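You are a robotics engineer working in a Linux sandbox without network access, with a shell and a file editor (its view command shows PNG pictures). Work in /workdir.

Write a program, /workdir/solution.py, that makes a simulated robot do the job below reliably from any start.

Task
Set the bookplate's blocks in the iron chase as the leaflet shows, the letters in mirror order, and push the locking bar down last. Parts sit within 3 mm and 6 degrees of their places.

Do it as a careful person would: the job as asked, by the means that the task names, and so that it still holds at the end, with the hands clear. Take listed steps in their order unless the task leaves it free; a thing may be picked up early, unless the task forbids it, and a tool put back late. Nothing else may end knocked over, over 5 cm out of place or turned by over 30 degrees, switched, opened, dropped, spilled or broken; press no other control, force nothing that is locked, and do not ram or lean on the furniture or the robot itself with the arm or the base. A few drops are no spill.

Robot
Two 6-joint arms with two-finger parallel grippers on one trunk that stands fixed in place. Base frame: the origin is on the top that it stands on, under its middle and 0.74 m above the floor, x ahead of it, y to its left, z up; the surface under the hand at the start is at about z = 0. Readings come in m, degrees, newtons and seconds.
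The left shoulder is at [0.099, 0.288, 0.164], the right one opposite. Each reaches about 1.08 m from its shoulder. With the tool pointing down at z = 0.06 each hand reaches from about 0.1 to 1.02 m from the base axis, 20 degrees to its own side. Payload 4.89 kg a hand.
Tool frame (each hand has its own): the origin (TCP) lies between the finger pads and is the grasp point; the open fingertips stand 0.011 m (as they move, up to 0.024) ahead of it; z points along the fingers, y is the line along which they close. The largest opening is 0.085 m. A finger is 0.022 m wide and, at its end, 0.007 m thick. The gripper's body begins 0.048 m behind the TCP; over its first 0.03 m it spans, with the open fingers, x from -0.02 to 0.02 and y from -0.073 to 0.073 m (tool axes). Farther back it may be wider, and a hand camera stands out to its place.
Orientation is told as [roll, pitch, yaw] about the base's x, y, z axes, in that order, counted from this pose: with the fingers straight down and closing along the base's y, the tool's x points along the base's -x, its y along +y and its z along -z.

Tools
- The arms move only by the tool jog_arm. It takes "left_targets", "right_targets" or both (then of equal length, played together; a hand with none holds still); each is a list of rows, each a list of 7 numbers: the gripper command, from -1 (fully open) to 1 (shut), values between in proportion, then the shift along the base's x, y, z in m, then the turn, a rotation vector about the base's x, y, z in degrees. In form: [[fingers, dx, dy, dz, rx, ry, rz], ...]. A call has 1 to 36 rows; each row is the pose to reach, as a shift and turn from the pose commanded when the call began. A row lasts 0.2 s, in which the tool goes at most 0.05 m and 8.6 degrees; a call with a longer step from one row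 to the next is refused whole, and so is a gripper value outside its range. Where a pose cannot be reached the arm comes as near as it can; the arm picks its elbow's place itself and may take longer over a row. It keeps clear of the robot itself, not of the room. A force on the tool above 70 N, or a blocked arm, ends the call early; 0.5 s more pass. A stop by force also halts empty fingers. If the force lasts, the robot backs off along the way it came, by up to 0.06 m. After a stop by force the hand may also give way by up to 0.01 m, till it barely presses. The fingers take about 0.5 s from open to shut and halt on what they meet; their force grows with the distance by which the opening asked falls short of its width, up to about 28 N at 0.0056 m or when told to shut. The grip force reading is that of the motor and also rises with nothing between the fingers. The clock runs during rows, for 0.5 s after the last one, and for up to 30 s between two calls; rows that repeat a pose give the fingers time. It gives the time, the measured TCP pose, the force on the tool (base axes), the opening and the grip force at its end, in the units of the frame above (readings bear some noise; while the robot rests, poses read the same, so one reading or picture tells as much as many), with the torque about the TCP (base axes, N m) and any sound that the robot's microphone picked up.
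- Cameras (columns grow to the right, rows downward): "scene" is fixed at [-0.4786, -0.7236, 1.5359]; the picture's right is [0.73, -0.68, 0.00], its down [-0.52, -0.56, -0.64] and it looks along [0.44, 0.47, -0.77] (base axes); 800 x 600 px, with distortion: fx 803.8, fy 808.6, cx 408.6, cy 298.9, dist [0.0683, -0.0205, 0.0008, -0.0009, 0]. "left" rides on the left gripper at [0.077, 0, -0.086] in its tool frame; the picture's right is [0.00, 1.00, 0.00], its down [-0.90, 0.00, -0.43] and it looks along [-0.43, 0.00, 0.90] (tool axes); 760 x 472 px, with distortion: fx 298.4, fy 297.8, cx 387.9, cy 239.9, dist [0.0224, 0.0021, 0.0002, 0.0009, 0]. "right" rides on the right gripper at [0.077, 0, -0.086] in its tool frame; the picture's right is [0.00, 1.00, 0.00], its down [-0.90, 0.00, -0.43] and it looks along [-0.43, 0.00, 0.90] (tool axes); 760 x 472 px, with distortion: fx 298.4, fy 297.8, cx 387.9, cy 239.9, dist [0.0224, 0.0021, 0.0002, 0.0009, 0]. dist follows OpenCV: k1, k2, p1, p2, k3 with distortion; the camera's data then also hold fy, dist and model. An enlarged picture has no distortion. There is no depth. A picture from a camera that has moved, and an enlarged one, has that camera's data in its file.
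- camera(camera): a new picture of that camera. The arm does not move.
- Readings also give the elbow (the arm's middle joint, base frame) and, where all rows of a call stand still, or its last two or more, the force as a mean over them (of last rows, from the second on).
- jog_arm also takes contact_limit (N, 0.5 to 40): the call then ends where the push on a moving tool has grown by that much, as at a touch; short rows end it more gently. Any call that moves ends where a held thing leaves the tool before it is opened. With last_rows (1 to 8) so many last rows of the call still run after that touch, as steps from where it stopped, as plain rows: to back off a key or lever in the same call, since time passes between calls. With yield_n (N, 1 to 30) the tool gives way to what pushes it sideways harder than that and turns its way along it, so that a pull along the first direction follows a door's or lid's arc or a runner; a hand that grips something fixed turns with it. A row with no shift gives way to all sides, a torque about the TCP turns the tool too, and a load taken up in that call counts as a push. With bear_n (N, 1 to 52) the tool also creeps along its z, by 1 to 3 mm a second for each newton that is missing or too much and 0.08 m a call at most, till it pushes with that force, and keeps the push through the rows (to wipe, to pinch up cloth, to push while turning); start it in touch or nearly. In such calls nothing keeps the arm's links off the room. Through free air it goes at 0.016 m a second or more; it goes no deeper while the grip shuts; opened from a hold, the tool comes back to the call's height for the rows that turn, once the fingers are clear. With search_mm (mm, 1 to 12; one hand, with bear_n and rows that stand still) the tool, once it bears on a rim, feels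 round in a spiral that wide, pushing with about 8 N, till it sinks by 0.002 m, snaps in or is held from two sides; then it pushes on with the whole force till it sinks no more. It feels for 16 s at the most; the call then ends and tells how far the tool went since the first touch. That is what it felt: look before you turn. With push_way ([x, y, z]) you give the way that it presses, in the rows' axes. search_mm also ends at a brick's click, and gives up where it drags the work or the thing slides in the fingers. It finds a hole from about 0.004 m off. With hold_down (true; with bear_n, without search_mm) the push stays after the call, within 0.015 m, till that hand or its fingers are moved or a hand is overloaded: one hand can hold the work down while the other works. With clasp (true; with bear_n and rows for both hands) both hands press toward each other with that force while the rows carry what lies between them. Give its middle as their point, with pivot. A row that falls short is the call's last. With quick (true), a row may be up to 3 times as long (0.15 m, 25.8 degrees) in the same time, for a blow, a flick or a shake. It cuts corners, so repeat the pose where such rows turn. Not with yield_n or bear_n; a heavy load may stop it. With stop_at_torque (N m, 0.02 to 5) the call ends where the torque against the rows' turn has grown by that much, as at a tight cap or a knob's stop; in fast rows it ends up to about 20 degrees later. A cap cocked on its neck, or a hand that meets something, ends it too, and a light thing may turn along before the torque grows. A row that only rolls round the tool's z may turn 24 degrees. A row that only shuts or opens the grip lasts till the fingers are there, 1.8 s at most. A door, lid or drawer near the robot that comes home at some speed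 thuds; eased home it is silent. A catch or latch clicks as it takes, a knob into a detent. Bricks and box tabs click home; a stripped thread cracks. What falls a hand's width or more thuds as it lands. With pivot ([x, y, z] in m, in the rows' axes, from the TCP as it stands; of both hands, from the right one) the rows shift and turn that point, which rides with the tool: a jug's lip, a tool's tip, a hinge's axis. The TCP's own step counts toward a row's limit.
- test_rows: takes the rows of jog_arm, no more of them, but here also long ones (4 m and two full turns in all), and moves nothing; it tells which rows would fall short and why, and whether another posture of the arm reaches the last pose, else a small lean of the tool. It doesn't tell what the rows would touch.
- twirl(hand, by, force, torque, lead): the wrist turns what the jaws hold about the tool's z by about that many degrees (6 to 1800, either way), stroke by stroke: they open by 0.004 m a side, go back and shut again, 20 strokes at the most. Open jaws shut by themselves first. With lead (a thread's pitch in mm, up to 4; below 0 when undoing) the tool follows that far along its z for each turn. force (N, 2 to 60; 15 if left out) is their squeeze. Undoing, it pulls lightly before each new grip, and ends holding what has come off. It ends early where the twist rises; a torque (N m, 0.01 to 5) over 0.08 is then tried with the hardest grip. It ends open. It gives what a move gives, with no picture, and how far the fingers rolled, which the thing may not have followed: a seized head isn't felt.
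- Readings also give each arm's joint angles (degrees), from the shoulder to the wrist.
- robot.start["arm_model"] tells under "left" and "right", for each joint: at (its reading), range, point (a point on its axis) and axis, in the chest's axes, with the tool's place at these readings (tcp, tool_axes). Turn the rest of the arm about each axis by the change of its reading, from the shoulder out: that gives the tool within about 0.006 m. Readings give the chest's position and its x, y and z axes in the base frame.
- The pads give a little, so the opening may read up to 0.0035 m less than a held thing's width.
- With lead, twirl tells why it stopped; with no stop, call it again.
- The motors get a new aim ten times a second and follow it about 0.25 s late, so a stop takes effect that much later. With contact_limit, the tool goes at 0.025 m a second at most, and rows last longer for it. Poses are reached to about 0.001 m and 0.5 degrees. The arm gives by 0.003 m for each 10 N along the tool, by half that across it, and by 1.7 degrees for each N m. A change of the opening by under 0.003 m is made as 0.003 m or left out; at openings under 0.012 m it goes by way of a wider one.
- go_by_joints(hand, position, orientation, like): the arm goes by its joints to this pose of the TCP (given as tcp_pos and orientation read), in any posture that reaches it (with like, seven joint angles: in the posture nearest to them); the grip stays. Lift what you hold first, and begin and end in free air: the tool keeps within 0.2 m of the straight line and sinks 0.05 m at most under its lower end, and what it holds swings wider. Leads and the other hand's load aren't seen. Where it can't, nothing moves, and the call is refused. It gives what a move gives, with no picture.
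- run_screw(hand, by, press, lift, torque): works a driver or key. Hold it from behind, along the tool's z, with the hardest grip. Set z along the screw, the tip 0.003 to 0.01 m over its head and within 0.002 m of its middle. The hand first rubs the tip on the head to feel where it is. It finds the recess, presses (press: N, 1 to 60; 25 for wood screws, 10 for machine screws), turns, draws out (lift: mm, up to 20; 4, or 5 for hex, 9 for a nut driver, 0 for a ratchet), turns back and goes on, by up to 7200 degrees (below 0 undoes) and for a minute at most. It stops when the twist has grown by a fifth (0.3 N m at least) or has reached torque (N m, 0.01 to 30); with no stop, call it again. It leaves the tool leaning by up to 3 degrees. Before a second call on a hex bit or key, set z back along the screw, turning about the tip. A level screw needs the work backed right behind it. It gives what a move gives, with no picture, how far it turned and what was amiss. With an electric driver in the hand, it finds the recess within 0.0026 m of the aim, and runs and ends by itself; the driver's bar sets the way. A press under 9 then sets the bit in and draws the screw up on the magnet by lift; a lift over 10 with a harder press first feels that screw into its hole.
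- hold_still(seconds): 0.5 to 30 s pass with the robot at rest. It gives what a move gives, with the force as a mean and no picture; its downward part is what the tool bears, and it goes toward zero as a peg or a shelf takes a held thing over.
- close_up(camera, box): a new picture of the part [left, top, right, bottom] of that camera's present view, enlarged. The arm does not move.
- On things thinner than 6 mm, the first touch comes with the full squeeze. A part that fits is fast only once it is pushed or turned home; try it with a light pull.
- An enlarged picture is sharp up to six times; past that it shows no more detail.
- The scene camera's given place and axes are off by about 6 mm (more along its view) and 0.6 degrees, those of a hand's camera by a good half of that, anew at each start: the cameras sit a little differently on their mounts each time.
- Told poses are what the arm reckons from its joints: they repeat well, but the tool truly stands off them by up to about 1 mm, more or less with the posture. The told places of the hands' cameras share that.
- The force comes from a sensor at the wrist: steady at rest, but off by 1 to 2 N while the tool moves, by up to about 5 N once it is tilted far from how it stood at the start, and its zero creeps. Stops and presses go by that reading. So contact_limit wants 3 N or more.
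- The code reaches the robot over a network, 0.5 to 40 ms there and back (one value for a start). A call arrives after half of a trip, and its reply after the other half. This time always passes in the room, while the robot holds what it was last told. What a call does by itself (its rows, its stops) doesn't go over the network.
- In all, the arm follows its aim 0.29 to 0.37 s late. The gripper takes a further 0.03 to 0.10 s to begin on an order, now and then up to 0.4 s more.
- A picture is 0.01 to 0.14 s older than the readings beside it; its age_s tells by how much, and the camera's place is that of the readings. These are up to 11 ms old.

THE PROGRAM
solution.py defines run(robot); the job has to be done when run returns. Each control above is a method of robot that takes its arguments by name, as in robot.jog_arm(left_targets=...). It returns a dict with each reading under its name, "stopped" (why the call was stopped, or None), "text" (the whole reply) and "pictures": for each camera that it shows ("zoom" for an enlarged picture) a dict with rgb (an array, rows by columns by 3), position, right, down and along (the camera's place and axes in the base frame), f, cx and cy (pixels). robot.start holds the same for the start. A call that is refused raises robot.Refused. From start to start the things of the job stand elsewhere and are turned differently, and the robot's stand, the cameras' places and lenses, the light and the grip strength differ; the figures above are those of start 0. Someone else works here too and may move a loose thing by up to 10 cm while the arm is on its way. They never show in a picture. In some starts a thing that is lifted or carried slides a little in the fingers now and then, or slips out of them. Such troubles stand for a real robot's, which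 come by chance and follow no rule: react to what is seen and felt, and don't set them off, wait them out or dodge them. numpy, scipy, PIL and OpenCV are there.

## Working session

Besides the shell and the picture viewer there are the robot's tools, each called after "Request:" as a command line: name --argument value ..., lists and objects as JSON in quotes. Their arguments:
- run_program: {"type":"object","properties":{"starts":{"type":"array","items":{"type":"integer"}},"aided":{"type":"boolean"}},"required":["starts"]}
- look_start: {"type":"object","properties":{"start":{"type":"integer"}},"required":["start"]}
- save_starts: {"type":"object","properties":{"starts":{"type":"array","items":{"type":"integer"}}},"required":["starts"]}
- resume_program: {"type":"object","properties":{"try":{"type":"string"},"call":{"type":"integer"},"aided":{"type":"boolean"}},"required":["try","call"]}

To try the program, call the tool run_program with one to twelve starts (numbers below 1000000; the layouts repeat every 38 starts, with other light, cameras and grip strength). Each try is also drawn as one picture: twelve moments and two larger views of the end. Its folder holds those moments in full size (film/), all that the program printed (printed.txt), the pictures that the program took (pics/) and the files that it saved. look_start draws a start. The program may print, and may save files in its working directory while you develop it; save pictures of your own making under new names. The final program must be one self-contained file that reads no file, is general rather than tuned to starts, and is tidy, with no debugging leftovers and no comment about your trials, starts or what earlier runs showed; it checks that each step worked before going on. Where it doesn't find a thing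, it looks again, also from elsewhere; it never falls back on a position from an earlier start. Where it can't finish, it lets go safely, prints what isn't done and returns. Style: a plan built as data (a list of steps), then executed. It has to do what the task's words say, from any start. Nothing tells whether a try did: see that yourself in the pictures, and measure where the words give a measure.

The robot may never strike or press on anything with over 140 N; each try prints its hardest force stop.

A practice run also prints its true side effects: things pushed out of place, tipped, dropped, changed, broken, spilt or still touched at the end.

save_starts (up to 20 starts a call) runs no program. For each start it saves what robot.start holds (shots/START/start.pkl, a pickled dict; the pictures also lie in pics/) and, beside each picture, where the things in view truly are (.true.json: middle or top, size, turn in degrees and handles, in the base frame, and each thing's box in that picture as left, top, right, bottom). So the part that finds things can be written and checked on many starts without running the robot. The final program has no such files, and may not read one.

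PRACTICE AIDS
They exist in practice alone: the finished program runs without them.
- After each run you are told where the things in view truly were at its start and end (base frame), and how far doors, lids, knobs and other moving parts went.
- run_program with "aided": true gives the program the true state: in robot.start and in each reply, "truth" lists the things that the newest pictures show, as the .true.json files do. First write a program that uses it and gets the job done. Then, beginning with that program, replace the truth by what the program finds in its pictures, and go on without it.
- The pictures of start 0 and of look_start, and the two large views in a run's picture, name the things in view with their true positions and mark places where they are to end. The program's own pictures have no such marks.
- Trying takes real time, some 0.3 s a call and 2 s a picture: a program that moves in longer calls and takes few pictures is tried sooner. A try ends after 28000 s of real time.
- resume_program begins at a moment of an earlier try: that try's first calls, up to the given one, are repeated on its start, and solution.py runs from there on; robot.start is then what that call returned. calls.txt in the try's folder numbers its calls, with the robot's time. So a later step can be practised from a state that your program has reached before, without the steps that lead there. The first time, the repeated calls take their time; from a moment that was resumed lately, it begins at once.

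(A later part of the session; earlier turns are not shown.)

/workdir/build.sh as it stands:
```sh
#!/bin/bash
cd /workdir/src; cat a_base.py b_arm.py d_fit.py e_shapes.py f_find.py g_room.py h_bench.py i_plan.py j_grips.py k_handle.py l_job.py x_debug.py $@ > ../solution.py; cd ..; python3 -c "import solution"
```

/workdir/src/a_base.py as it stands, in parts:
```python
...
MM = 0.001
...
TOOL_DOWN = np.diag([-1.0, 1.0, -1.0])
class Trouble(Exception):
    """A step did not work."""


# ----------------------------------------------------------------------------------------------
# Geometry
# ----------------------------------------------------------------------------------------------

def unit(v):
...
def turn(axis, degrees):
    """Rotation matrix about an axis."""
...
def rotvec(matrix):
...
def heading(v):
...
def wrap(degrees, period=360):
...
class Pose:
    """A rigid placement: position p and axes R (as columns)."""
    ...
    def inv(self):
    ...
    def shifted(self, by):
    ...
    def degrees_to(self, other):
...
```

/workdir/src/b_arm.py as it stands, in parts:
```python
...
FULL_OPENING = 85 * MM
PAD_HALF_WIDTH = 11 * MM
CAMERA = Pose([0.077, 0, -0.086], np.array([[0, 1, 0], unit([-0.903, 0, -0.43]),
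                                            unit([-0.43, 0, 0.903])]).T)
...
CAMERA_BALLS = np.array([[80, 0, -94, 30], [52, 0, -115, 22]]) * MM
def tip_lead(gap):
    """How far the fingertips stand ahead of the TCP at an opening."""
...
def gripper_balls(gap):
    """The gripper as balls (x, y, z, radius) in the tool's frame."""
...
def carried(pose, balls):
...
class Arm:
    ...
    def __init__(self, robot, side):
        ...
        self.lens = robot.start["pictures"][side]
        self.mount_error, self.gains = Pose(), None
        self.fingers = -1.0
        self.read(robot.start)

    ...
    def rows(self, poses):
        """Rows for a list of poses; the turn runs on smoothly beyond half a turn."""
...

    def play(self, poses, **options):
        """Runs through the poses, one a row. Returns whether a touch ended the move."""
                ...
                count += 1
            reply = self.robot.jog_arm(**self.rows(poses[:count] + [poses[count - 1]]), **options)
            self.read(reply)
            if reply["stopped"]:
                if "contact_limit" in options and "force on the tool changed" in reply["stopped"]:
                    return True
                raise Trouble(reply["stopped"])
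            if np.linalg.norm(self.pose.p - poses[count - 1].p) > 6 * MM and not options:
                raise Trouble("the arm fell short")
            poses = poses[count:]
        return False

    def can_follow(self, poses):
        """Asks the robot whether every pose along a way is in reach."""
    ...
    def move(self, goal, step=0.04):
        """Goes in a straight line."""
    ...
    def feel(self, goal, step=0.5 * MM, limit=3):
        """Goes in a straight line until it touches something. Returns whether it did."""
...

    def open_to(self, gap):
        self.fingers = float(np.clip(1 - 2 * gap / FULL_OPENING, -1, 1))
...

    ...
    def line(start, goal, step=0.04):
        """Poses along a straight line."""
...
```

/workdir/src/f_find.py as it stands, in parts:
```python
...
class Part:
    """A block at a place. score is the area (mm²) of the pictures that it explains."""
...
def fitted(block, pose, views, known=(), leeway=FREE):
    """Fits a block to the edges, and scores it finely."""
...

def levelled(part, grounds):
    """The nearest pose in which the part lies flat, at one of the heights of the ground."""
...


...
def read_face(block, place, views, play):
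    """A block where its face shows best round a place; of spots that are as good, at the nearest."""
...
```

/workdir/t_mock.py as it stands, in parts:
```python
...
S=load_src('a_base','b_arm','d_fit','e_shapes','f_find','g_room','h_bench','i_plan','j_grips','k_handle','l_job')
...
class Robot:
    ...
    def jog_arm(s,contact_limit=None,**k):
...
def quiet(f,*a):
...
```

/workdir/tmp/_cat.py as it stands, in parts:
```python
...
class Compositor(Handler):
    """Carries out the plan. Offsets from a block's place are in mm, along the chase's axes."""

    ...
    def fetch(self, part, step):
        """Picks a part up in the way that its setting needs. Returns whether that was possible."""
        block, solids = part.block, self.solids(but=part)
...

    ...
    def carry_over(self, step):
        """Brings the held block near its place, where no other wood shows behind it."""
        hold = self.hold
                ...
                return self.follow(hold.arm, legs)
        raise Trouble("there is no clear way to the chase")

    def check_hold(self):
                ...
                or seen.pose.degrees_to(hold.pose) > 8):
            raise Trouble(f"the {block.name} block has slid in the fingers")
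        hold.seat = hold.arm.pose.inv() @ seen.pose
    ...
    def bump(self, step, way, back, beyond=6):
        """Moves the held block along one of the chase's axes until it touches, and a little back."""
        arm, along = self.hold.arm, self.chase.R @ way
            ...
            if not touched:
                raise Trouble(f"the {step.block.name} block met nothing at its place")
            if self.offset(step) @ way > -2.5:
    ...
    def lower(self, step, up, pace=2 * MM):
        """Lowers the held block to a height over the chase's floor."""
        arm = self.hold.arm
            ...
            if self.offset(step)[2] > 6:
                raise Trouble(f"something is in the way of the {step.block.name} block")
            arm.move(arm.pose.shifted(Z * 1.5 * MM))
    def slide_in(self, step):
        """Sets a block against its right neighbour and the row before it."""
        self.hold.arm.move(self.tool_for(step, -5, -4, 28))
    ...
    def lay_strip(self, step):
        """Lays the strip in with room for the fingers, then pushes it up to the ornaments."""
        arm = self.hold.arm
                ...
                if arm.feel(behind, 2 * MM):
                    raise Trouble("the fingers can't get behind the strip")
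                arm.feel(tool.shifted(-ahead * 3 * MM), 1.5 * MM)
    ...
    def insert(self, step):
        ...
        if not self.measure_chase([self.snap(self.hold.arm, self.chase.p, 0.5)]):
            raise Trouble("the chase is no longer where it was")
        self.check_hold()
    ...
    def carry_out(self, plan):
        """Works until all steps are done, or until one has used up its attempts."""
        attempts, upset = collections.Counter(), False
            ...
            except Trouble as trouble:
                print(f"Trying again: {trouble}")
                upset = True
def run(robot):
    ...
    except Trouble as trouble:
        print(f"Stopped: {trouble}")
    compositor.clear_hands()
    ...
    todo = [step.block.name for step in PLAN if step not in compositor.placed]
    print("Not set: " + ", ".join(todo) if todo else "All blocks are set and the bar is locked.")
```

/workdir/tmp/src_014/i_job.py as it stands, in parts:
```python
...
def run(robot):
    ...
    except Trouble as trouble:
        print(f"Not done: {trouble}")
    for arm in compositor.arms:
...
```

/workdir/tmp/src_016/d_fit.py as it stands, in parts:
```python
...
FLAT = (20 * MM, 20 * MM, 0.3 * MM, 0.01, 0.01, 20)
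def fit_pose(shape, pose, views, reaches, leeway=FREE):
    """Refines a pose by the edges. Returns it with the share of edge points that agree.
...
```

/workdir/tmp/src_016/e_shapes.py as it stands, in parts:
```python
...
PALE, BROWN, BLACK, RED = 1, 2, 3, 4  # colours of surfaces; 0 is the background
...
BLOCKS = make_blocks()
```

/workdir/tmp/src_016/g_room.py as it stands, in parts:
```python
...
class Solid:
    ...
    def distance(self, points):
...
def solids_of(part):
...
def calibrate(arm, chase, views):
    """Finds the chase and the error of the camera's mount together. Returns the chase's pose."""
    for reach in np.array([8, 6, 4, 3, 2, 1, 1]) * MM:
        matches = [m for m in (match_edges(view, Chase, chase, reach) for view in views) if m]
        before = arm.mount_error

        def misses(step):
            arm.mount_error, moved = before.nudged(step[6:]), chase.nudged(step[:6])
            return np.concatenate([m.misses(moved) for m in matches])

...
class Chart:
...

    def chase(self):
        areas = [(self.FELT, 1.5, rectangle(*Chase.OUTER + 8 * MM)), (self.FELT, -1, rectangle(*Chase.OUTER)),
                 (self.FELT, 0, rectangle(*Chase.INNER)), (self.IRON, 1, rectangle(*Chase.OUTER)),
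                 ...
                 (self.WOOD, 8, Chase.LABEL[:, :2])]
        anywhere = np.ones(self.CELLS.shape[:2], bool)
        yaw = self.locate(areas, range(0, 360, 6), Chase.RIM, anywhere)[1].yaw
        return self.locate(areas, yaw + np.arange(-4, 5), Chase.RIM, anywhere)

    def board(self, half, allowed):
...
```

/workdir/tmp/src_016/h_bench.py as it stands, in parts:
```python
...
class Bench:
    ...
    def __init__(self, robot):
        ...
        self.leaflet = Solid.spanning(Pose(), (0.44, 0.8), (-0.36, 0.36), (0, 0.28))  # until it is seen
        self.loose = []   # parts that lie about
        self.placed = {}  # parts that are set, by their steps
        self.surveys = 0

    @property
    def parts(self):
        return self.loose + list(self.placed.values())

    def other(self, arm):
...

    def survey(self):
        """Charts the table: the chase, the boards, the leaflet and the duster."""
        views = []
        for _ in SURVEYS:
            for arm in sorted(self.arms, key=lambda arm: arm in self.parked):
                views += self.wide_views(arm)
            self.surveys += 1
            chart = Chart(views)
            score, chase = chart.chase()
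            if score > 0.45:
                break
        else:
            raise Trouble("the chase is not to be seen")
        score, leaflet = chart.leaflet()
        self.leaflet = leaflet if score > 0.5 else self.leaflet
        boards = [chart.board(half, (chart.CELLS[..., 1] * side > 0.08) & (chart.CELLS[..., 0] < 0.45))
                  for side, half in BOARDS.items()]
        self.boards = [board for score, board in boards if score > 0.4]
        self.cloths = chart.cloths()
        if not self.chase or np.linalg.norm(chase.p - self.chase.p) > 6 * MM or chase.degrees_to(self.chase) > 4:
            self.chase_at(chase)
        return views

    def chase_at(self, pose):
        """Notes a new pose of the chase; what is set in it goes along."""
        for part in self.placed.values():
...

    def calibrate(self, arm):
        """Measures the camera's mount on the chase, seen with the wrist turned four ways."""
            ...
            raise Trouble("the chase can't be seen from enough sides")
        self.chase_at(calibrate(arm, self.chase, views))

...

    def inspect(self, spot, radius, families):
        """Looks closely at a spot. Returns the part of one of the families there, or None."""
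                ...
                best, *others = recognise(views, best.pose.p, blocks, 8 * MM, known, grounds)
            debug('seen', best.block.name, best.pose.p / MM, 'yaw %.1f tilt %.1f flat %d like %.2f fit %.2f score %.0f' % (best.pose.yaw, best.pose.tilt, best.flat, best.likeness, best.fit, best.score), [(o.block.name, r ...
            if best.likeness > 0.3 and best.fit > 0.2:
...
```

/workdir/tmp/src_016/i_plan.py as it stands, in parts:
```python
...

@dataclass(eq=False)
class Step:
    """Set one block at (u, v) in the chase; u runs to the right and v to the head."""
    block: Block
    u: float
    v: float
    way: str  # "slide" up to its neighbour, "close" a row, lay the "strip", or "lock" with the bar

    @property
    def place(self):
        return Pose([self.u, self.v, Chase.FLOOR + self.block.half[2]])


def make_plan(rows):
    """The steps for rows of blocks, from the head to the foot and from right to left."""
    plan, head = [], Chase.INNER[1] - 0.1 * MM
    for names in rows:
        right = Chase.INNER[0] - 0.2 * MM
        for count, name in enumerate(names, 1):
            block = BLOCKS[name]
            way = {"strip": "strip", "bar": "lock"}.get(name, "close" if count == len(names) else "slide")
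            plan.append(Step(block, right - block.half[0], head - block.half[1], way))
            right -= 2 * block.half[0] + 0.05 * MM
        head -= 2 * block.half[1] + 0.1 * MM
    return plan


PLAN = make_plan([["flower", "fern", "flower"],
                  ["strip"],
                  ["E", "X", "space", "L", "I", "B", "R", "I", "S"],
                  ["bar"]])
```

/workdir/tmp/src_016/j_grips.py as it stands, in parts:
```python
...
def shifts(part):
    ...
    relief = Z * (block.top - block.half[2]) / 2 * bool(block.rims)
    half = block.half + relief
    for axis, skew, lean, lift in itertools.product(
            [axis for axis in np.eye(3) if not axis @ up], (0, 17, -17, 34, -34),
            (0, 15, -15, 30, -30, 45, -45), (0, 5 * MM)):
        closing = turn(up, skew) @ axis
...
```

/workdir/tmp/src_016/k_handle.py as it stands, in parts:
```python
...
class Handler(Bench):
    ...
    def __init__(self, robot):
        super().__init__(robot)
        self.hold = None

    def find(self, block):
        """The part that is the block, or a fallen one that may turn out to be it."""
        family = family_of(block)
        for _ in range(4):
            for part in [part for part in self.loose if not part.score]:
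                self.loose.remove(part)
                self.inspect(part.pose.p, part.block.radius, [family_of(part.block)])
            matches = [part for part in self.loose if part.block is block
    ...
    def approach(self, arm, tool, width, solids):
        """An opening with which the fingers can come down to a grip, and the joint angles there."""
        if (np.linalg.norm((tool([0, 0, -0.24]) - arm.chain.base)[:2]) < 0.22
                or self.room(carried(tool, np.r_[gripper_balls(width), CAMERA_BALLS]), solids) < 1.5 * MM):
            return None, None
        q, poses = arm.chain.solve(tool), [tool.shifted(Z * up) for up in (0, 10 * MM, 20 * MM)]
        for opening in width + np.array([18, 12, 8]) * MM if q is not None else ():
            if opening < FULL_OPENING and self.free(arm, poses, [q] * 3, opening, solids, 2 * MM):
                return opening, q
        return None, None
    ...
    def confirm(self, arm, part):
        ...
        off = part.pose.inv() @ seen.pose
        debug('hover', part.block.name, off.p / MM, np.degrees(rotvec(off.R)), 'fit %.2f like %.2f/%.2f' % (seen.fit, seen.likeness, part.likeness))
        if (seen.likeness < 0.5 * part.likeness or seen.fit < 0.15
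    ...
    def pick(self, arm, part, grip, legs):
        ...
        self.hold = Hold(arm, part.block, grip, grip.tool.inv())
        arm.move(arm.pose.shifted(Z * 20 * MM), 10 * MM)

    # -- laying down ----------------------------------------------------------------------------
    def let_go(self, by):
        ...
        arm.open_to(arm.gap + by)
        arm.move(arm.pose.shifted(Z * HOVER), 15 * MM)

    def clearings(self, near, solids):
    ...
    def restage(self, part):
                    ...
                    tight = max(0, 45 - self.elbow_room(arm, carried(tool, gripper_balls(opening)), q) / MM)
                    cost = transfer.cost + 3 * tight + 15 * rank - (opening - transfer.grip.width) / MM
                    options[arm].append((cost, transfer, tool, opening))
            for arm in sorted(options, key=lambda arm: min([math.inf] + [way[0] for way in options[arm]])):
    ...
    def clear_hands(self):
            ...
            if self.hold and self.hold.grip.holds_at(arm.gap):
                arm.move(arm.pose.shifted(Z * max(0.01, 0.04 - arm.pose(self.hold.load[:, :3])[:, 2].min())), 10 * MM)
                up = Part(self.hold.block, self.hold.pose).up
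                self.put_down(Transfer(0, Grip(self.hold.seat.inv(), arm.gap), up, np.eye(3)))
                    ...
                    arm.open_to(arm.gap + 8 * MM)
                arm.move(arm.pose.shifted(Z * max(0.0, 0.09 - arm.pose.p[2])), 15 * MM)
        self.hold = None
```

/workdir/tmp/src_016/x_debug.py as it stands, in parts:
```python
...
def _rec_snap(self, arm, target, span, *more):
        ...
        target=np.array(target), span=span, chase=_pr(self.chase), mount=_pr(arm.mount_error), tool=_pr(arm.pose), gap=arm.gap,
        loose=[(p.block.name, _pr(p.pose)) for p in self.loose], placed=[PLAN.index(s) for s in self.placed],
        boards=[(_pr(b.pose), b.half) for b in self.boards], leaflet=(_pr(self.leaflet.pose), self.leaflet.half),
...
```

```bash
cd /workdir && python3 - <<'EOF'
import re
def sub(f,a,b,n=1):
    s=open('src/'+f).read(); assert s.count(a)>=1,(f,a); s=s.replace(a,b) if n==0 else s.replace(a,b,n); open('src/'+f,'w').write(s)

sub('a_base.py','''    """A step did not work."""
''','''    """A step did not work."""


class OutOfReach(Trouble):
    """The arm stopped short of a pose."""
''')

# ---- arm
sub('b_arm.py','''        self.mount_error, self.gains = Pose(), None
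''','''        self.mount_error, self.calibrated, self.gains = Pose(), False, None
''')
sub('b_arm.py','''    def play(self, poses, **options):''','''    def jog(self, poses, **options):
        """One call of jog_arm. Returns why it was stopped, if it was."""
        try:
            reply = self.robot.jog_arm(**self.rows(poses), **options)
        except self.robot.Refused as refusal:
            raise Trouble(f"a move was refused: {refusal}") from refusal
        self.read(reply)
        return reply["stopped"]

    def play(self, poses, **options):''')
sub('b_arm.py','''            reply = self.robot.jog_arm(**self.rows(poses[:count] + [poses[count - 1]]), **options)
            self.read(reply)
            if reply["stopped"]:
                if "contact_limit" in options and "force on the tool changed" in reply["stopped"]:
                    return True
                raise Trouble(reply["stopped"])
            if np.linalg.norm(self.pose.p - poses[count - 1].p) > 6 * MM and not options:
                raise Trouble("the arm fell short")
''','''            stopped = self.jog(poses[:count] + [poses[count - 1]], **options)
            if stopped:
                if "contact_limit" in options and "force on the tool changed" in stopped:
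                    return True
                raise Trouble(stopped)
            if np.linalg.norm(self.pose.p - poses[count - 1].p) > 6 * MM and not options:
                raise OutOfReach("the arm fell short")
''')
sub('b_arm.py','''    def open_to(self, gap):''','''    def rise(self, by):
        """Lifts the tool; on a slant where the robot's own body is in the way."""
        try:
            self.move(self.pose.shifted(Z * by), 12 * MM)
        except OutOfReach:
            outward = unit((self.pose.p - self.chain.base) * [1, 1, 0])
            goals = (self.pose.shifted(way * 0.06) for way in (-self.pose.R[:, 2], unit(outward + Z)))
            goal = next((goal for goal in goals if self.can_follow(self.line(self.pose, goal, 5 * MM))), None)
            if goal is None:
                raise
            self.move(goal, 12 * MM)

    def press(self, force):
        """Pushes down on what the tool touches, and lifts off. Returns the lowest pose."""
        self.jog([self.pose] * 20, bear_n=force)
        lowest = self.pose
        debug('  pressed', force, 'tip z %.1f' % ((lowest.p[2] - tip_lead(0)) / MM), lowest.p / MM, self.force)
        self.jog(self.line(lowest, lowest.shifted(Z * 0.04), 4 * MM))
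        debug('  lifted', (self.pose.p - lowest.p) / MM)
        return lowest

    def open_to(self, gap):''')

# ---- room
sub('g_room.py','''    """Finds the chase and the error of the camera's mount together. Returns the chase's pose."""
''','''    """Finds the chase and the error of the camera's mount together. Returns the chase's pose."""
    arm.mount_error = Pose()
''')
sub('g_room.py','''        before = arm.mount_error

''','''        before = arm.mount_error
        if not matches:
            break

''')
sub('g_room.py','''    def chase(self):
''','''    def chase(self, boards):
''')
sub('g_room.py','''        anywhere = np.ones(self.CELLS.shape[:2], bool)
        yaw = self.locate(areas, range(0, 360, 6), Chase.RIM, anywhere)[1].yaw
        return self.locate(areas, yaw + np.arange(-4, 5), Chase.RIM, anywhere)
''','''        points = np.dstack([self.CELLS, np.zeros(self.CELLS.shape[:2])])
        allowed = np.all([board.distance(points) > 0.02 for board in boards + [WINDOW]], axis=0)
        yaw = self.locate(areas, range(0, 360, 6), Chase.RIM, allowed)[1].yaw
        return self.locate(areas, yaw + np.arange(-4, 5), Chase.RIM, allowed)
''')

# ---- bench
sub('h_bench.py','''        self.loose = []   # parts that lie about
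        self.placed = {}  # parts that are set, by their steps
        self.surveys = 0

    @property
    def parts(self):
        return self.loose + list(self.placed.values())
''','''        self.loose = []  # the parts that lie about
        self.done = []   # the steps that are done
        self.surveys = 0

    @property
    def parts(self):
        return self.loose + [Part(step.block, self.chase @ step.place)
                             for step in self.done if step.way != "press"]

    def in_chase(self, points):
        return Chase.solids(self.chase)[0].covers(points)
''')
s=open('src/h_bench.py').read()
a=s.index('    def survey(self):'); b=s.index('    def calibrate(self, arm):')
s=s[:a]+'''    def survey(self):
        """Charts the table: the boards, the leaflet, the duster and the chase. Returns the views."""
        views = []
        for arm in sorted(self.arms, key=lambda arm: arm in self.parked):
            views += self.wide_views(arm)
        self.surveys += 1
        if not views:
            raise Trouble("the table can't be looked at")
        chart = Chart(views)
        score, leaflet = chart.leaflet()
        self.leaflet = leaflet if score > 0.5 else self.leaflet
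        boards = [chart.board(half, (chart.CELLS[..., 1] * side > 0.08) & (chart.CELLS[..., 0] < 0.45))
                  for side, half in BOARDS.items()]
        boards = [board for score, board in boards if score > 0.4]
        self.boards = max(self.boards, boards, key=len)
        self.cloths = chart.cloths()
        score, chase = chart.chase(self.boards)
        debug('survey', 'chase %.2f' % score, chase.p / MM, round(chase.yaw), len(boards), 'boards', len(self.cloths), 'cloths')
        if score < 0.45:
            raise Trouble("the chase is not to be seen")
        if not self.chase or np.linalg.norm(chase.p - self.chase.p) > 6 * MM or chase.degrees_to(self.chase) > 4:
            self.chase = chase
        return views

'''+s[b:]
a=s.index('        self.chase_at(calibrate(arm'); b=s.index('    def inspect(self')
s=s[:a]+'''        pose = calibrate(arm, self.chase, views)
        fits = [fit_pose(Chase, pose, [view], [1 * MM], (1e-5,) * 6)[1] for view in views]
        debug('calibrated', arm.side, pose.p / MM, round(pose.yaw, 1), np.array(fits) * 100)
        if np.mean(fits) < 0.55 or min(fits) < 0.2:
            arm.mount_error = Pose()
            raise Trouble("the chase is no longer where it was")
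        self.chase, arm.calibrated = pose, True

    def measure_chase(self, views):
        """The chase's pose as the views show it near its last place, and how well it fits."""
        pose, fit = fit_pose(Chase, self.chase, views, np.array([4, 4, 2.5, 1.5, 1, 0.7]) * MM, FLAT)
        debug('chase', (self.chase.inv() @ pose).p / MM, round(wrap(pose.yaw - self.chase.yaw), 2), 'fit %.2f' % fit)
        return Pose([*pose.p[:2], 0], turn(Z, pose.yaw)), fit

    def grounds(self, point):
        """The heights at which a part can lie flat about a point."""
        if self.in_chase(point):
            return [Chase.FLOOR]
        near = [board for board in self.boards if board.distance(point * [1, 1, 0]) < 25 * MM]
        return [BOARD_HEIGHT] * bool(near) + [0.0]

'''+s[b:]
open('src/h_bench.py','w').write(s)

# ---- plan
s=open('src/i_plan.py').read()
a=s.index('@dataclass(eq=False)')
s=s[:a]+'''@dataclass(eq=False)
class Step:
    """Something to do with one block at (u, v) in the chase; u runs to the right, v to the head."""
    way: str
    block: Block
    u: float
    v: float

    @property
    def place(self):
        return Pose([self.u, self.v, Chase.FLOOR + self.block.half[2]])

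    def __str__(self):
        return f"{self.way} {self.block.name}"


def row(head, *entries):
    """The steps for a row of (way, block) from right to left, under the line v = head (mm)."""
    steps, right = [], Chase.INNER[0] - 0.2 * MM
    for way, name in entries:
        block = BLOCKS[name]
        steps.append(Step(way, block, right - block.half[0], head * MM - block.half[1]))
        right -= 2 * block.half[0] + 0.05 * MM
    return steps


# "slide" a block up to its right neighbour; "drop" the last one of a row into the gap that is left;
# "lay" the strip and push it up; "fit" the bar into its channel; "press" it down.
PLAN = [*row(60.4, ("slide", "flower"), ("slide", "fern"), ("drop", "flower")),
        *row(8.3, ("lay", "strip")),
        *row(-5.8, ("slide", "E"), ("slide", "X"), ("slide", "space"), ("slide", "L"), ("slide", "I"),
             ("slide", "B"), ("slide", "R"), ("slide", "I"), ("drop", "S")),
        *row(-39.9, ("fit", "bar")),
        *row(-39.9, ("press", "bar"))]
'''
open('src/i_plan.py','w').write(s)

# ---- grips
sub('j_grips.py','''    half = block.half + relief
''','''    half = block.half + relief
    for grip in setting_grips(block) if part.upright else ():
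        yield Transfer(40, grip, up, np.eye(3))
''')

# ---- handler
sub('k_handle.py','''        self.hold = None

    def find''','''        self.hold = None
        self.upsets = 0  # how often the present step has gone wrong
        self.dice = np.random.default_rng(0)

    def whim(self):
        """A random addition to a cost, so that a way that has failed isn't chosen for ever."""
        return self.dice.uniform(0, max(0, self.upsets - 1))

    def find''')
sub('k_handle.py','''        if (np.linalg.norm((tool([0, 0, -0.24]) - arm.chain.base)[:2]) < 0.22
                or self.room(carried(tool, np.r_[gripper_balls(width), CAMERA_BALLS]), solids) < 1.5 * MM):
''','''        margin = -0.7 * MM if self.in_chase(tool.p) else 2 * MM
        if (np.linalg.norm((tool([0, 0, -0.24]) - arm.chain.base)[:2]) < 0.22
                or self.room(carried(tool, np.r_[gripper_balls(width), CAMERA_BALLS]), solids) < margin - 0.5 * MM):
''')
sub('k_handle.py','opening, solids, 2 * MM):\n                return opening, q','opening, solids, margin):\n                return opening, q')
sub('k_handle.py','''        arm.move(arm.pose.shifted(Z * 20 * MM), 10 * MM)
''','''        arm.rise(20 * MM)
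''')
sub('k_handle.py','''        arm.move(arm.pose.shifted(Z * HOVER), 15 * MM)
''','''        arm.rise(HOVER)
''')
sub('k_handle.py','''                    cost = transfer.cost + 3 * tight + 15 * rank - (opening - transfer.grip.width) / MM
''','''                    cost = (transfer.cost + 3 * tight + 15 * rank - (opening - transfer.grip.width) / MM
                            + 15 * self.whim())
''')
sub('k_handle.py','''                arm.move(arm.pose.shifted(Z * max(0.01, 0.04 - arm.pose(self.hold.load[:, :3])[:, 2].min())), 10 * MM)
''','''                arm.rise(max(0.01, 0.04 - arm.pose(self.hold.load[:, :3])[:, 2].min()))
''')
sub('k_handle.py','''                arm.move(arm.pose.shifted(Z * max(0.0, 0.09 - arm.pose.p[2])), 15 * MM)
''','''                arm.rise(max(0.0, 0.09 - arm.pose.p[2]))
''')
sub('x_debug.py','for s in self.placed]','for s in self.done]')
EOF
cat > src/l_job.py <<'EOF'


# ----------------------------------------------------------------------------------------------
# The job
# ----------------------------------------------------------------------------------------------

class Compositor(Handler):
    """Carries out the plan. Offsets from a block's place are in mm, along the chase's axes."""

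    # -- bringing a block to the chase ----------------------------------------------------------

    def fetch(self, part, step):
        """Picks a part up in the way that its setting needs. Returns whether that was possible."""
        block, solids = part.block, self.solids(but=part)
        if block is not step.block or not part.upright or not part.flat and block.colour == BROWN:
            return False
        poses = [part.pose @ Pose(R=turn(Z, half)) for half in ((0, 180) if block.two_way else (0,))]
        for arm in self.arms_for(part.pose.p)[::-1 if self.upsets % 3 == 2 else 1]:
            ways = []
            for grip in setting_grips(block):
                there = self.chase @ step.place @ grip.tool
                q_there = self.approach(arm, there.shifted(Z * 20 * MM), grip.width, [self.leaflet])[1]
                if q_there is None or abs(q_there[5]) > math.radians(168):
                    continue
                for pose in poses:
                    opening, q = self.approach(arm, pose @ grip.tool, grip.width, solids)
                    if opening:
                        cost = abs(q_there[5] - q[5]) - opening / MM / 5 + 2 * self.whim()
                        ways.append((cost, grip, pose, opening))
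            for _, grip, pose, opening in sorted(ways, key=lambda way: way[0]):
                legs = self.way_down(arm, pose @ grip.tool, opening)
                if legs:
                    part.pose = pose
                    self.pick(arm, part, grip, legs)
                    return True
        return False

    def tool_for(self, step, u=0.0, v=0.0, up=0.0, dip=0.0):
        """The tool pose with the held block off its place, its right end lower than its left by dip."""
        off = Pose(np.array([u, v, up]) * MM, turn(Y, math.degrees(dip * MM / 2 / step.block.half[0])))
        return self.chase @ step.place @ off @ self.hold.seat.inv()

    def offset(self, step):
        return (self.chase @ step.place).inv()(self.hold.pose.p) / MM

    def carry_over(self, step):
        """Brings the held block near its place, where no other wood shows behind it."""
        hold = self.hold
        wood = [solid for part in self.parts for solid in solids_of(part)] + self.boards + [Chase.label(self.chase)]
        outline = hold.seat(block_balls(hold.block, Pose())[:, :3] * (1 + 3 * MM / hold.block.half))
        outline = outline[outline[:, 0] > -25 * MM]

        def clutter(tool):
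            eye = tool(CAMERA.p)
            rays = tool(outline) - eye
            behind = np.array([eye + rays * (z - eye[2]) / rays[:, 2:] for z in (0.004, 0.012, 0.018, 0.025)])
            return np.mean(np.min([solid.distance(behind) for solid in wood], axis=(0, 1)) < 2 * MM)

        offsets = [(-5, -4)] if hold.block.rims else itertools.product(range(-65, 26, 15), range(-64, 0, 10))
        tools = [(300 * clutter(self.tool_for(step, u, v, 34)) + math.hypot(u, v), self.tool_for(step, u, v, 34))
                 for u, v in offsets]
        for _, tool in sorted(tools, key=lambda option: option[0])[:12]:
            legs = self.way_to(hold.arm, tool, hold.load, beyond=[self.tool_for(step)])
            if legs:
                return self.follow(hold.arm, legs)
        raise Trouble("there is no clear way to the chase")

    def check_chase(self):
        """Looks past the held block at the chase. One view tells its turn well, but not its place."""
        held = np.c_[self.hold.arm.pose(self.hold.load[:, :3]), np.full(len(self.hold.load), 8 * MM)]
        pose, fit = self.measure_chase([self.snap(self.hold.arm, self.chase.p, 0.5, held)])
        if fit > 0.55:
            moved = np.linalg.norm(pose.p - self.chase.p) > 5 * MM
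            self.chase = Pose(pose.p if moved else self.chase.p, pose.R)
        elif fit < 0.25 and self.upsets < 2:
            raise Trouble("the chase is no longer where it was")

    def check_hold(self):
        """Measures how the block sits across the fingers; how deep it sits is felt later."""
        hold, block = self.hold, self.hold.block
        far_end = carried(hold.arm.pose, np.array([[-75, 0, -5, 50]]) * MM)
        view = self.snap(hold.arm, hold.pose.p, 2.6 * block.radius, far_end)
        closing, upward = np.abs(hold.seat.R[1]) > 0.7, np.array([False, False, True])

        def measured(sag, tilt):
            leeway = np.r_[np.where(closing, 0.5 * MM, np.where(upward, sag, 4 * MM)),
                           np.where(closing, tilt, np.where(upward, 3 if block.name == "bar" else 0.7, 0.02))]
            pose = fit_pose(block, hold.pose, [view], np.array([3, 2.5, 2]) * MM, leeway)[0]
            return fitted(block, pose, [view], leeway=leeway)

        seen, slid = measured(0.05 * MM, 0.05), measured(4 * MM, 10)
        debug('in hand', block.name, *[x for each in (seen, slid) for off in [hold.pose.inv() @ each.pose] for x in (off.p / MM, np.degrees(rotvec(off.R)), '%.2f/%.2f' % (each.fit, each.likeness))])
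        if seen.fit > 0.3:
            hold.seat = hold.arm.pose.inv() @ seen.pose
        elif seen.likeness < 0.2 and self.upsets < 2:
            raise Trouble(f"the {block.name} block has slid in the fingers")

    # -- setting it -----------------------------------------------------------------------------

    def bump(self, step, way, back, beyond=6):
        """Moves the held block along one of the chase's axes until it touches, and a little back."""
        arm, along = self.hold.arm, self.chase.R @ way
        for _ in range(2):
            touched = arm.feel(arm.pose.shifted(along * (beyond - self.offset(step) @ way) * MM))
            debug('  bump', way, touched, self.offset(step), arm.force)
            if not touched:
                arm.move(arm.pose.shifted(-along * (beyond + 2) * MM), 3 * MM)
                raise Trouble(f"the {step.block.name} block met nothing at its place")
            if self.offset(step) @ way > -2.5:
                break
        if back:
            arm.move(arm.pose.shifted(-along * back * MM))

    def lower(self, step, up, pace=2 * MM):
        """Lowers the held block to a height over the chase's floor."""
        arm = self.hold.arm
        if arm.feel(arm.pose.shifted(Z * (up - self.offset(step)[2]) * MM), pace):
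            debug('  blocked', self.offset(step), arm.force)
            if self.offset(step)[2] > 8:
                raise Trouble(f"something is in the way of the {step.block.name} block")
            arm.move(arm.pose.shifted(Z * 1.5 * MM))

    def bring_down(self, step, u, v, up):
        self.hold.arm.move(self.tool_for(step, u, v, 32))
        self.lower(step, up)

    def slide_in(self, step):
        """Sets a block against its right neighbour and the row before it."""
        if step.way == "drop":
            self.bring_down(step, -5, -4, 15)
            self.bump(step, X, back=0.6)
            self.lower(step, 3, 1 * MM)
        else:
            self.bring_down(step, -6, -4, 3)
            self.bump(step, X, back=0.15)
        self.bump(step, Y, back=0.15)
        self.bump(step, -Z, back=0)
        self.let_go(8 * MM)

    def dip_in(self, step, high, limit):
        """Brings a full-length part in from a height: right end first and up to the wall, then level."""
        def seesaw(ends, limit):
            u, v, _ = self.offset(step)
            return self.hold.arm.play([self.tool_for(step, u, v, (left + right) / 2, left - right)
                                       for left, right in ends], contact_limit=limit)

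        if seesaw(np.linspace((high, high), (high, 5.5), 12), 4):
            debug('  dip blocked', self.offset(step))
            raise Trouble(f"something is in the way of the {step.block.name} block")
        self.bump(step, X, back=0.4)
        blocked = seesaw(np.linspace((high, 5.5), (5.5, 5.5), 14), limit)
        debug('  levelled', blocked, self.offset(step), 'tilt %.1f' % self.hold.pose.tilt, self.hold.arm.force)

    def lay_strip(self, step):
        """Lays the strip in with room for the fingers, then pushes it up to the ornaments."""
        arm = self.hold.arm
        self.bring_down(step, -7, -15, 19)
        self.dip_in(step, 19, limit=4)
        self.lower(step, 3, 1 * MM)
        self.bump(step, -Z, back=0)
        if self.offset(step)[2] > 3.5:
            raise Trouble("the strip doesn't reach the floor")
        self.let_go(8 * MM)
        arm.fingers, ahead = -0.8, self.chase.R[:, 1]
        tips = step.place.p - Y * (step.block.half[1] + PAD_HALF_WIDTH) - Z * 3.5 * MM
        for closing in (X, -X):
            tool = self.chase @ Grip.at(tips, closing, -Z, 0.9 * FULL_OPENING).tool
            behind = tool.shifted(-ahead * 22 * MM)
            legs = self.way_to(arm, behind.shifted(Z * 32 * MM), beyond=[behind, tool])
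            if legs:
                self.follow(arm, legs)
                if arm.feel(behind, 2 * MM):
                    raise Trouble("the fingers can't get behind the strip")
                arm.feel(tool.shifted(-ahead * 3 * MM), 1.5 * MM)
                touched = arm.feel(tool.shifted(ahead * 4 * MM))
                debug('  pushed', touched, (self.chase.R.T @ (arm.pose.p - tool.p)) / MM, arm.force)
                arm.move(arm.pose.shifted(-ahead * 3 * MM))
                arm.rise(HOVER)
                return

    def fit_bar(self, step):
        """Brings the bar in along the letters, as far as it goes without force."""
        arm = self.hold.arm
        self.bring_down(step, -4, -4, 15)
        touched = arm.feel(self.tool_for(step, -4, 1.2, 15), limit=4)
        debug('  beside', touched, self.offset(step), arm.force)
        self.dip_in(step, 15, limit=6)
        touched = arm.feel(self.tool_for(step, *self.offset(step)[:2], 4), limit=6)
        debug('  down', touched, self.offset(step), arm.force)
        if self.offset(step)[2] > 9:
            raise Trouble("the bar doesn't enter its channel")
        self.let_go(16 * MM)

    def insert(self, step):
        self.carry_over(step)
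        self.check_chase()
        self.check_hold()
        {"slide": self.slide_in, "drop": self.slide_in, "lay": self.lay_strip, "fit": self.fit_bar}[step.way](step)

    def press_bar(self, step):
        """Pushes the bar down by its knob. Returns the arm, and how far the bar still stands proud."""
        knob = (self.chase @ step.place)(Z * step.block.top)
        for arm in sorted(self.arms, key=lambda arm: arm in self.parked):
            for yaw in heading(-arm.pose.R[:, 0]) + np.array([0, 90, -90, 180]):
                tool = Pose(knob + Z * tip_lead(0), turn(Z, yaw) @ TOOL_DOWN)
                self.use(arm).fingers = 1.0
                legs = self.way_to(arm, tool.shifted(Z * 25 * MM), beyond=[tool])
                if legs:
                    self.follow(arm, legs)
                    arm.open_to(0)
                    if not arm.feel(tool.shifted(-Z * 3 * MM), 1 * MM, limit=4):
                        raise Trouble("the bar's knob isn't under the fingers")
                    debug('  knob at', (arm.pose.p - tool.p) / MM)
                    if arm.pose.p[2] - tool.p[2] > 10 * MM:
                        arm.rise(HOVER)
                        return arm, 10
                    return arm, (arm.press(50).p[2] - tool.p[2]) / MM
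        raise Trouble("the bar's knob is out of reach")

    # -- checking -------------------------------------------------------------------------------

    def reading(self, step, views):
        """The step's block as it shows about its place, or None; and whether it sits there."""
        place = self.chase @ step.place
        part = read_face(step.block, place, views, 8)
        (u, v, up), spin = place.inv()(part.pose.p) / MM, wrap(part.pose.yaw - place.yaw)
        sits = part.likeness > 0.33 and abs(u) < 3.5 and abs(v) < 2.5 and up < 1 and abs(spin) < 5
        if sits and step.block.rims and step not in self.done:
            rivals = [read_face(block, place @ Pose(R=turn(Z, half)), views, 4).likeness
                      for block in map(BLOCKS.get, FAMILIES[family_of(step.block)]) if block.rims for half in (0, 180)]
            if max(rivals) > part.likeness + 0.08:
                debug('  rival', step.block.name, part.likeness, np.array(rivals) * 100)
                return None, False
        if sits != (step in self.done):
            debug('  proof', sits, step.block.name, np.array([u, v, up, spin]), 'like %.2f' % part.likeness)
        part.score, part.flat = 1.0, True
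        return (part if part.likeness > 0.4 else None), sits

    def proofread(self, arm, expected):
        """Notes which steps are done: those up to the first block that is out of place."""
        steps = [step for step in PLAN if step.way != "press"]
        arm.fingers, views, readings = -1.0, [], {}
        for azimuth in (0, 90):
            views = self.view_pair(arm, self.chase.p + Z * 0.02, 0.22, self.chase.yaw + azimuth, 14, views)
            pose, fit = self.measure_chase(views) if views else (None, 0)
            if fit < 0.5:
                raise Trouble("the chase is no longer where it was")
            self.chase = pose
            for count, step in enumerate(steps):
                if count >= expected and not all(sits for _, sits in readings.values()):
                    break
                if not readings.get(step, (None, False))[1]:
                    readings[step] = self.reading(step, views[-2:])
            done = list(itertools.takewhile(lambda step: readings.get(step, (None, False))[1], steps))
            if len(done) >= min(expected, len(steps)):
                break
        self.done = done
        read = {step: part for step, (part, sits) in readings.items() if part or sits}
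        self.loose = [other for other in self.loose if all(
            np.linalg.norm(other.pose.p - (self.chase @ step.place).p) > 10 * MM for step in read)]
        self.loose += [part for step, part in read.items() if step not in done]
        if len(done) < min(expected, len(steps)):
            print(f"The {steps[len(done)].block.name} block is not in its place.")

    def take_bearings(self):
        """Empties the hands and finds out how everything stands."""
        self.clear_hands()
        views = self.survey()
        for arm in sorted(self.arms, key=lambda arm: arm in self.parked):
            if not arm.calibrated:
                self.calibrate(arm)
        self.proofread(next(arm for arm in self.arms if arm not in self.parked), len(self.done))
        self.take_stock(views)

    # -- the steps in their order ---------------------------------------------------------------

    def advance(self, step):
        """Does a step, or one move that brings it nearer."""
        if step.way == "press":
            arm, proud = self.press_bar(step)
            debug('  proud', proud)
            self.proofread(arm, len(self.done))
            if self.done == PLAN[:-1] and proud < 2:
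                self.done.append(step)
            elif self.done == PLAN[:-1] and proud > 6:
                self.loose.append(Part(step.block, self.chase @ self.done.pop().place.shifted(Z * proud * MM), 1.0))
            return
        part = self.find(step.block)
        strays = [other for other in self.loose if other is not part and self.in_chase(other.corners).any()]
        if strays:
            self.make_handy(min(strays, key=lambda other: (other.snags, self.chase.inv()(other.pose.p)[0])))
        elif self.fetch(part, step):
            arm = self.hold.arm
            self.insert(step)
            self.proofread(arm, len(self.done) + 1)
        else:
            self.make_handy(part)

    def carry_out(self):
        """Works until all steps are done, or until one has used up its attempts."""
        for arm in self.arms:
            arm.rise(max(0.01, 0.34 - arm.pose.p[2]))
            arm.move(arm.pose.shifted(X * min(0.0, 0.55 - arm.pose.p[0])))
        attempts, upsets, unsure = collections.Counter(), collections.Counter(), True
        while self.done != PLAN:
            step = PLAN[len(self.done)]
            attempts[step] += 1
            self.upsets = upsets[step]
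            if attempts[step] > 14:
                raise Trouble(f"the attempts to {step} are used up")
            try:
                if unsure:
                    self.take_bearings()
                else:
                    self.advance(step)
                unsure = False
            except Trouble as trouble:
                print(f"Trying again: {trouble}")
                upsets[step] += 1
                unsure = True

    def withdraw(self):
        """Lets go of what is held, and takes the hands away."""
        try:
            self.clear_hands()
        except Trouble:
            if self.hold:
                self.hold.arm.feel(self.hold.arm.pose.shifted(-Z * self.hold.pose.p[2]), 2 * MM)
                self.let_go(8 * MM)
        for arm in self.arms:
            self.park(arm)


def run(robot):
    compositor = Compositor(robot)
    for task in (compositor.carry_out, compositor.withdraw):
        try:
            task()
        except Trouble as trouble:
            print(f"Stopped: {trouble}")
    todo = PLAN[len(compositor.done):]
    print("Not done: " + ", ".join(map(str, todo)) if todo else "All blocks are set and the bar is locked.")
EOF
cat > src/x_resume.py <<'EOF'
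_run0 = _run
def _run(robot):
    import glob, os
    st = _pickle.load(open('/workdir/shots/%d/start.pkl' % RESUME_START, 'rb'))
    s = dict(robot.start)
    print(sorted(s))
    for k in ('arm_model', 'pictures', 'chest position', 'chest axes'): s[k] = st[k]
    robot.start = s
    _run0(robot)
EOF
./build.sh && sed -n '/^    def park/,/^    def use/p' src/h_bench.py; awk '$1>=686 && $1<=692' runs/016_start5/printed.txt | cut -c1-260
```

```text
    def parking(self, arm):
        """Joint angles with the arm swung round to the back of its base."""
        q = arm.chain.solve(Pose(arm.chain.base + [0.46, 0, 0.5], TOOL_DOWN))
        q[0] = math.radians(155) * arm.sign * arm.chain.axes[0][2]
        return q

    def swing(self, arm, q):
        self.follow(arm, [arm.sweep(arm.pose, arm.q, arm.chain.forward(q)[0], q)[0]])

    def park(self, arm):
        if arm not in self.parked:
            self.go(arm, self.resting(arm))
            self.swing(arm, self.parking(arm))
            self.parked.add(arm)

    def use(self, arm):
 687 1091    reply: None | right joints allow a turn about the tool's z of: [320.0, -20.0] | {'left_tcp_pos': [-0.2822, 0.7269, 0.4997], 'left_finger_gap': 0.0852, 'right_tcp_pos': [0.2657, -0.0519, 0.2338], 'right_finger_gap': 0.0852}
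 690 1093    reply: None | right joints allow a turn about the tool's z of: [290.0, -60.0] | {'left_tcp_pos': [-0.2824, 0.7269, 0.4997], 'left_finger_gap': 0.0852, 'right_tcp_pos': [0.2443, 0.1385, 0.2319], 'right_finger_gap': 0.0852}
 691 1093 chase [ 0.1 -0.   0.3] 0.01 fit 0.96
```

```bash
cd /workdir && cat t_mock.py; cat dev.py | head -40
```

```text
"""Offline planning test: perfect kinematics, truth for vision."""
import sys,time,traceback,io,contextlib
from dev import *
from truthdb import layout
S=load_src('a_base','b_arm','d_fit','e_shapes','f_find','g_room','h_bench','i_plan','j_grips','k_handle','l_job')
from scipy.spatial.transform import Rotation
Z=S.Z; LOG=[]
S.debug=lambda *a: LOG.append(' '.join(map(str,a))); S.keep=lambda *a: None
class Robot:
    class Refused(Exception): pass
    def __init__(s,start):
        s.start=start; s.st=dict(start); s.n=0; s.t=0; s.c=None
    def jog_arm(s,contact_limit=None,**k):
        s.n+=1
        for side in('left','right'):
            if side+'_targets' in k:
                rows=k[side+'_targets']; a=s.c.arms[side=='right']; q=a.q; last=a.pose; s.t+=0.2*len(rows)+0.5
                assert len(rows)<=36
                for r in rows:
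                    p=S.Pose(a.pose.p+r[1:4],Rotation.from_rotvec(r[4:],degrees=True).as_matrix()@a.pose.R)
                    assert np.linalg.norm(p.p-last.p)<0.0501 and p.degrees_to(last)<8.61; last=p
                    q2=a.chain.solve(p,q); q=q if q2 is None else q2
                s.st[side+'_tcp_pos']=p.p; s.st[side+'_orientation']=Rotation.from_matrix(p.R@S.TOOL_DOWN.T).as_euler('xyz',degrees=True)
                j=np.zeros(7); j[S.Chain.JOINTS]=np.degrees(q); s.st[side+'_joint angles']=j
                s.st[side+'_finger_gap']=max(s.width if r[0]>0.99 else 0,0.0425*(1-r[0]))
        return dict(s.st,stopped=None)
    width=0
    def test_rows(s,**k): s.n+=1; return dict(text='ok')
    def close_up(s,camera,box):
        c=s.c.arms[camera=='right'].pose@S.CAMERA; s.n+=1
        return dict(pictures=dict(zoom=dict(rgb=np.random.randint(0,255,(472,760,3)),f=600,cx=380,cy=236,position=c.p,right=c.R[:,0],down=c.R[:,1],along=c.R[:,2])))
def quiet(f,*a):
    n=len(LOG)
    try: f(*a)
    except S.Trouble: pass
    del LOG[n:]
class C(S.Compositor):
    vision=False
    def inspect(s,spot,radius,fam):
        s.view_pair(s.use(s.arms_for(spot)[0]),np.r_[spot[:2],0.016],0.1,0,17)
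        p=s.last; p.score=1; p.flat=True; s.loose.append(p); return p
    def put_down(s,t): super().put_down(t); s.last=s.loose[-1]
    def pick(s,arm,part,grip,legs): s.robot.width=grip.width; super().pick(arm,part,grip,legs)
    def confirm(s,*a): s.vision and quiet(super().confirm,*a)
    def check_hold(s): s.vision and quiet(super().check_hold)
    def measure_chase(s,v): return True
    def sits(s,*a): s.vision and quiet(super().sits,*a); return True
    def bump(s,step,way,back,beyond=6): s.hold.arm.move(s.hold.arm.pose.shifted(-s.chase.R@way*(s.offset(step)@way)*0.001))
    def survey(s): raise RuntimeError('survey')
    def advance(s,step):
        try: super().advance(step)
        except S.Trouble: print('  ',' > '.join(f.name for f in traceback.extract_tb(sys.exc_info()[2])),[(a.side,a.pose.p.round(3).tolist(),np.degrees(a.q).round().tolist()) for a in s.arms if a not in s.parked]); raise
def world(c,l,rng):
    T=layout(l)
    for t in T:
        p=np.array(t['centre']); k=kind(t['name'])
        if 'chase' in t['name']: c.chase=S.Pose([*p[:2],0],S.turn(Z,t['yaw']))
        elif 'board' in t['name']:
            h=S.BOARDS[1 if p[1]>0 else -1]; c.boards.append(S.Solid.spanning(S.Pose([*p[:2],0],S.turn(Z,t['yaw']+90)),(-h[0],h[0]),(-h[1],h[1]),(-0.02,0.008)))
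        elif 'leaflet' in t['name']:
            R=S.turn(Z,t['yaw']+90); c.leaflet=S.Solid.spanning(S.Pose(np.r_[p[:2],0]-R[:,0]*0.108,R)@S.Pose(R=S.turn(S.Y,-63)),(0,0.3),(-0.215,0.215),(-0.2,0))
    for t in T:
        p=np.array(t['centre']); k=kind(t['name'])
        if not k: continue
        b=S.BLOCKS[k]; R=S.turn(Z,t['yaw'])
        if t['tilt']>60: R=S.turn(Z,rng.uniform(0,360))@(S.turn(S.X,90) if k=='bar' else S.turn(S.Y,rng.choice([90,-90])))
        elif t['tilt']>8 and c.boards:
            bd=min(c.boards,key=lambda bd:bd.distance(p)); loc=bd.pose.inv()(p); i=np.argmax(np.abs(loc[:2])-bd.half[:2]); out=bd.pose.R[:,i]*np.sign(loc[i])
            R=S.turning(Z,Z+out*np.tan(np.radians(t['tilt'])))@R
        p=p-R[:,2]*(b.top-b.half[2])/2
        part=S.Part(b,S.Pose(p,R),1,1,1,t['tilt']<8); part.pose.p[2]-=min(0,part.corners[:,2].min()); c.loose.append(part)
    return {p.block.name for p in c.loose}
def one(l,seed=0,vision=False):
    st=pickle.load(open(f'shots/{l if l!=36 else 74}/start.pkl','rb')); r=Robot(st); c=r.c=C(r); c.robot=r; c.vision=vision
    world(c,l,np.random.default_rng(seed+l)); LOG.clear(); t0=time.time()
    have=[p.block for p in c.loose]; plan=[]
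    for s in S.PLAN:
        if s.block in have: have.remove(s.block); plan.append(s)
    if not c.chase: print(l,'no chase'); return
    for a in c.arms: a.move(a.pose.shifted(Z*max(0.01,0.34-a.pose.p[2]))); a.move(a.pose.shifted(S.X*min(0,0.55-a.pose.p[0])))
    global LAST; LAST=c
    try: c.carry_out(plan)
    except Exception as e: print('  EXC',e if str(e)=='survey' else traceback.format_exc()[-900:])
    print(l,f'{len(c.placed)}/{len(plan)} calls {r.n} t {r.t:.0f} cpu {time.time()-t0:.0f}',' ; '.join(x[8:].replace('askew False','').replace('[0. 0. 1.]','') for x in LOG if x.startswith('restage')),flush=True)
if __name__=='__main__':
    for l in sys.argv[2:]: one(int(l),int(sys.argv[1].rstrip('v')),sys.argv[1].endswith('v'))
import pickle,glob,sys,numpy as np,cv2
from PIL import Image
from mont import mont
def load_src(*names):
    g={'__name__':'sol'}
    import types; m=types.ModuleType('sol'); sys.modules['sol']=m
    src=''.join(open(f'/workdir/src/{n}.py').read() for n in names)
    open('/workdir/tmp/_cat.py','w').write(src)
    exec(compile(src,'/workdir/tmp/_cat.py','exec'),m.__dict__); return m
class FA: pass
def dataset(S,path):
    d=pickle.load(open(path,'rb')); arms={}
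    for n in('left','right'):
        a=FA(); a.side=n; a.mount_error=S.Pose(); arms[n]=a
    V=[]
    for e in d['log']:
        a=arms[e['side']]; a.pose=S.Pose(*e['tool']); a.gap=e['gap']
        R=e['told'][1]
        v=S.View(dict(rgb=e['rgb'],f=e['f'],cx=e['c'][0],cy=e['c'][1],position=e['told'][0],right=R[:,0],down=R[:,1],along=R[:,2]),a,S.carried(a.pose,S.gripper_balls(a.gap)))
        v.tag=e['tag']; v.target=e['target']; V.append(v)
    return V,d['truth'],arms
SETS=sorted(glob.glob('/workdir/runs/010_*/data.pkl'))
def calibrated(S,path):
    V,T,A=dataset(S,path); m=pickle.load(open('/workdir/tmp/mounts.pkl','rb'))[path]
    for k,a in A.items(): a.mount_error=S.Pose(*m[k])
    return V,T,A
def kind(name):
    if name.startswith('letter'): return name.split()[1].upper()
    return {'fern block':'fern','flower block':'flower','blank space block':'space','spacing strip':'strip','locking bar':'bar'}.get(name)
def draw(S,v,shape,pose,reach=0.001):
    im=v.rgb.astype('uint8').copy(); m=S.match_edges(v,shape,pose,reach)
    if m:
      for p,f,w in zip(v.project(pose(m.points)),m.found,m.weights):
        cv2.circle(im,tuple(np.int32(p*16)),24,(0,255,255) if w>.2 else (255,0,0),-1,cv2.LINE_AA,4)
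    return im
def crop(v,im,p,r):
    c=v.project(p); h=int(r*v.scale(p)); 
    return cv2.getRectSubPix(im,(2*h,2*h),(float(c[0]),float(c[1])))
```

```bash
cd /workdir && python3 - <<'EOF'
s=open('t_mock.py').read()
s=s.replace("def jog_arm(s,contact_limit=None,**k):","def jog_arm(s,contact_limit=None,bear_n=None,**k):")
s=s.replace("        return dict(s.st,stopped=None)\n","        return dict(s.st,stopped='force on the tool changed' if s.touch and contact_limit else None)\n    touch=False\n")
s=s.replace("""    def measure_chase(s,v): return True
    def sits(s,*a): s.vision and quiet(super().sits,*a); return True
""","""    def measure_chase(s,v): s.vision and quiet(super().measure_chase,v); return s.chase,1
    def reading(s,step,v):
        s.vision and quiet(super().reading,step,v)
        return None, step in s.ins or step.block not in s.have
    def insert(s,step): super().insert(step); s.ins.append(step)
    def press_bar(s,step):
        s.robot.touch=True
        try: return super().press_bar(step)
        finally: s.robot.touch=False
    def take_bearings(s):
        if s.surveys: raise RuntimeError('survey')
        s.surveys=1; s.proofread(s.use(s.arms[0]),0)
""")
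s=s.replace("    def survey(s): raise RuntimeError('survey')\n","")
s=s.replace("c.robot=r; c.vision=vision","c.robot=r; c.vision=vision; c.ins=[]")
s=s.replace("    if not c.chase:","    c.have=[p.block for p in c.loose]\n    if not c.chase:")
s=s.replace("    for a in c.arms: a.move(a.pose.shifted(Z*max(0.01,0.34-a.pose.p[2]))); a.move(a.pose.shifted(S.X*min(0,0.55-a.pose.p[0])))\n","")
s=s.replace("c.carry_out(plan)","c.carry_out(); c.withdraw()").replace("len(c.placed)}/{len(plan)}","len(c.done)}/{len(plan)}")
open('t_mock.py','w').write(s)
EOF
(timeout 500 python3 t_mock.py 0v 0 > tmp/o1.txt 2>&1 &  timeout 500 python3 t_mock.py 0 3 10 > tmp/o2.txt 2>&1; wait); cat tmp/o1.txt tmp/o2.txt
```

```text
0 15/14 calls 480 t 643 cpu 29 rightings E left lean 15  left 0  ; shifts B left lean 0 [-1. -0. -0.] left 0  ; rightings B left lean 30  left 0 
3 15/14 calls 420 t 635 cpu 9 rightings bar left lean 15  left 0 
10 15/14 calls 403 t 559 cpu 12 shifts I left lean 45  left 0 askew True
```

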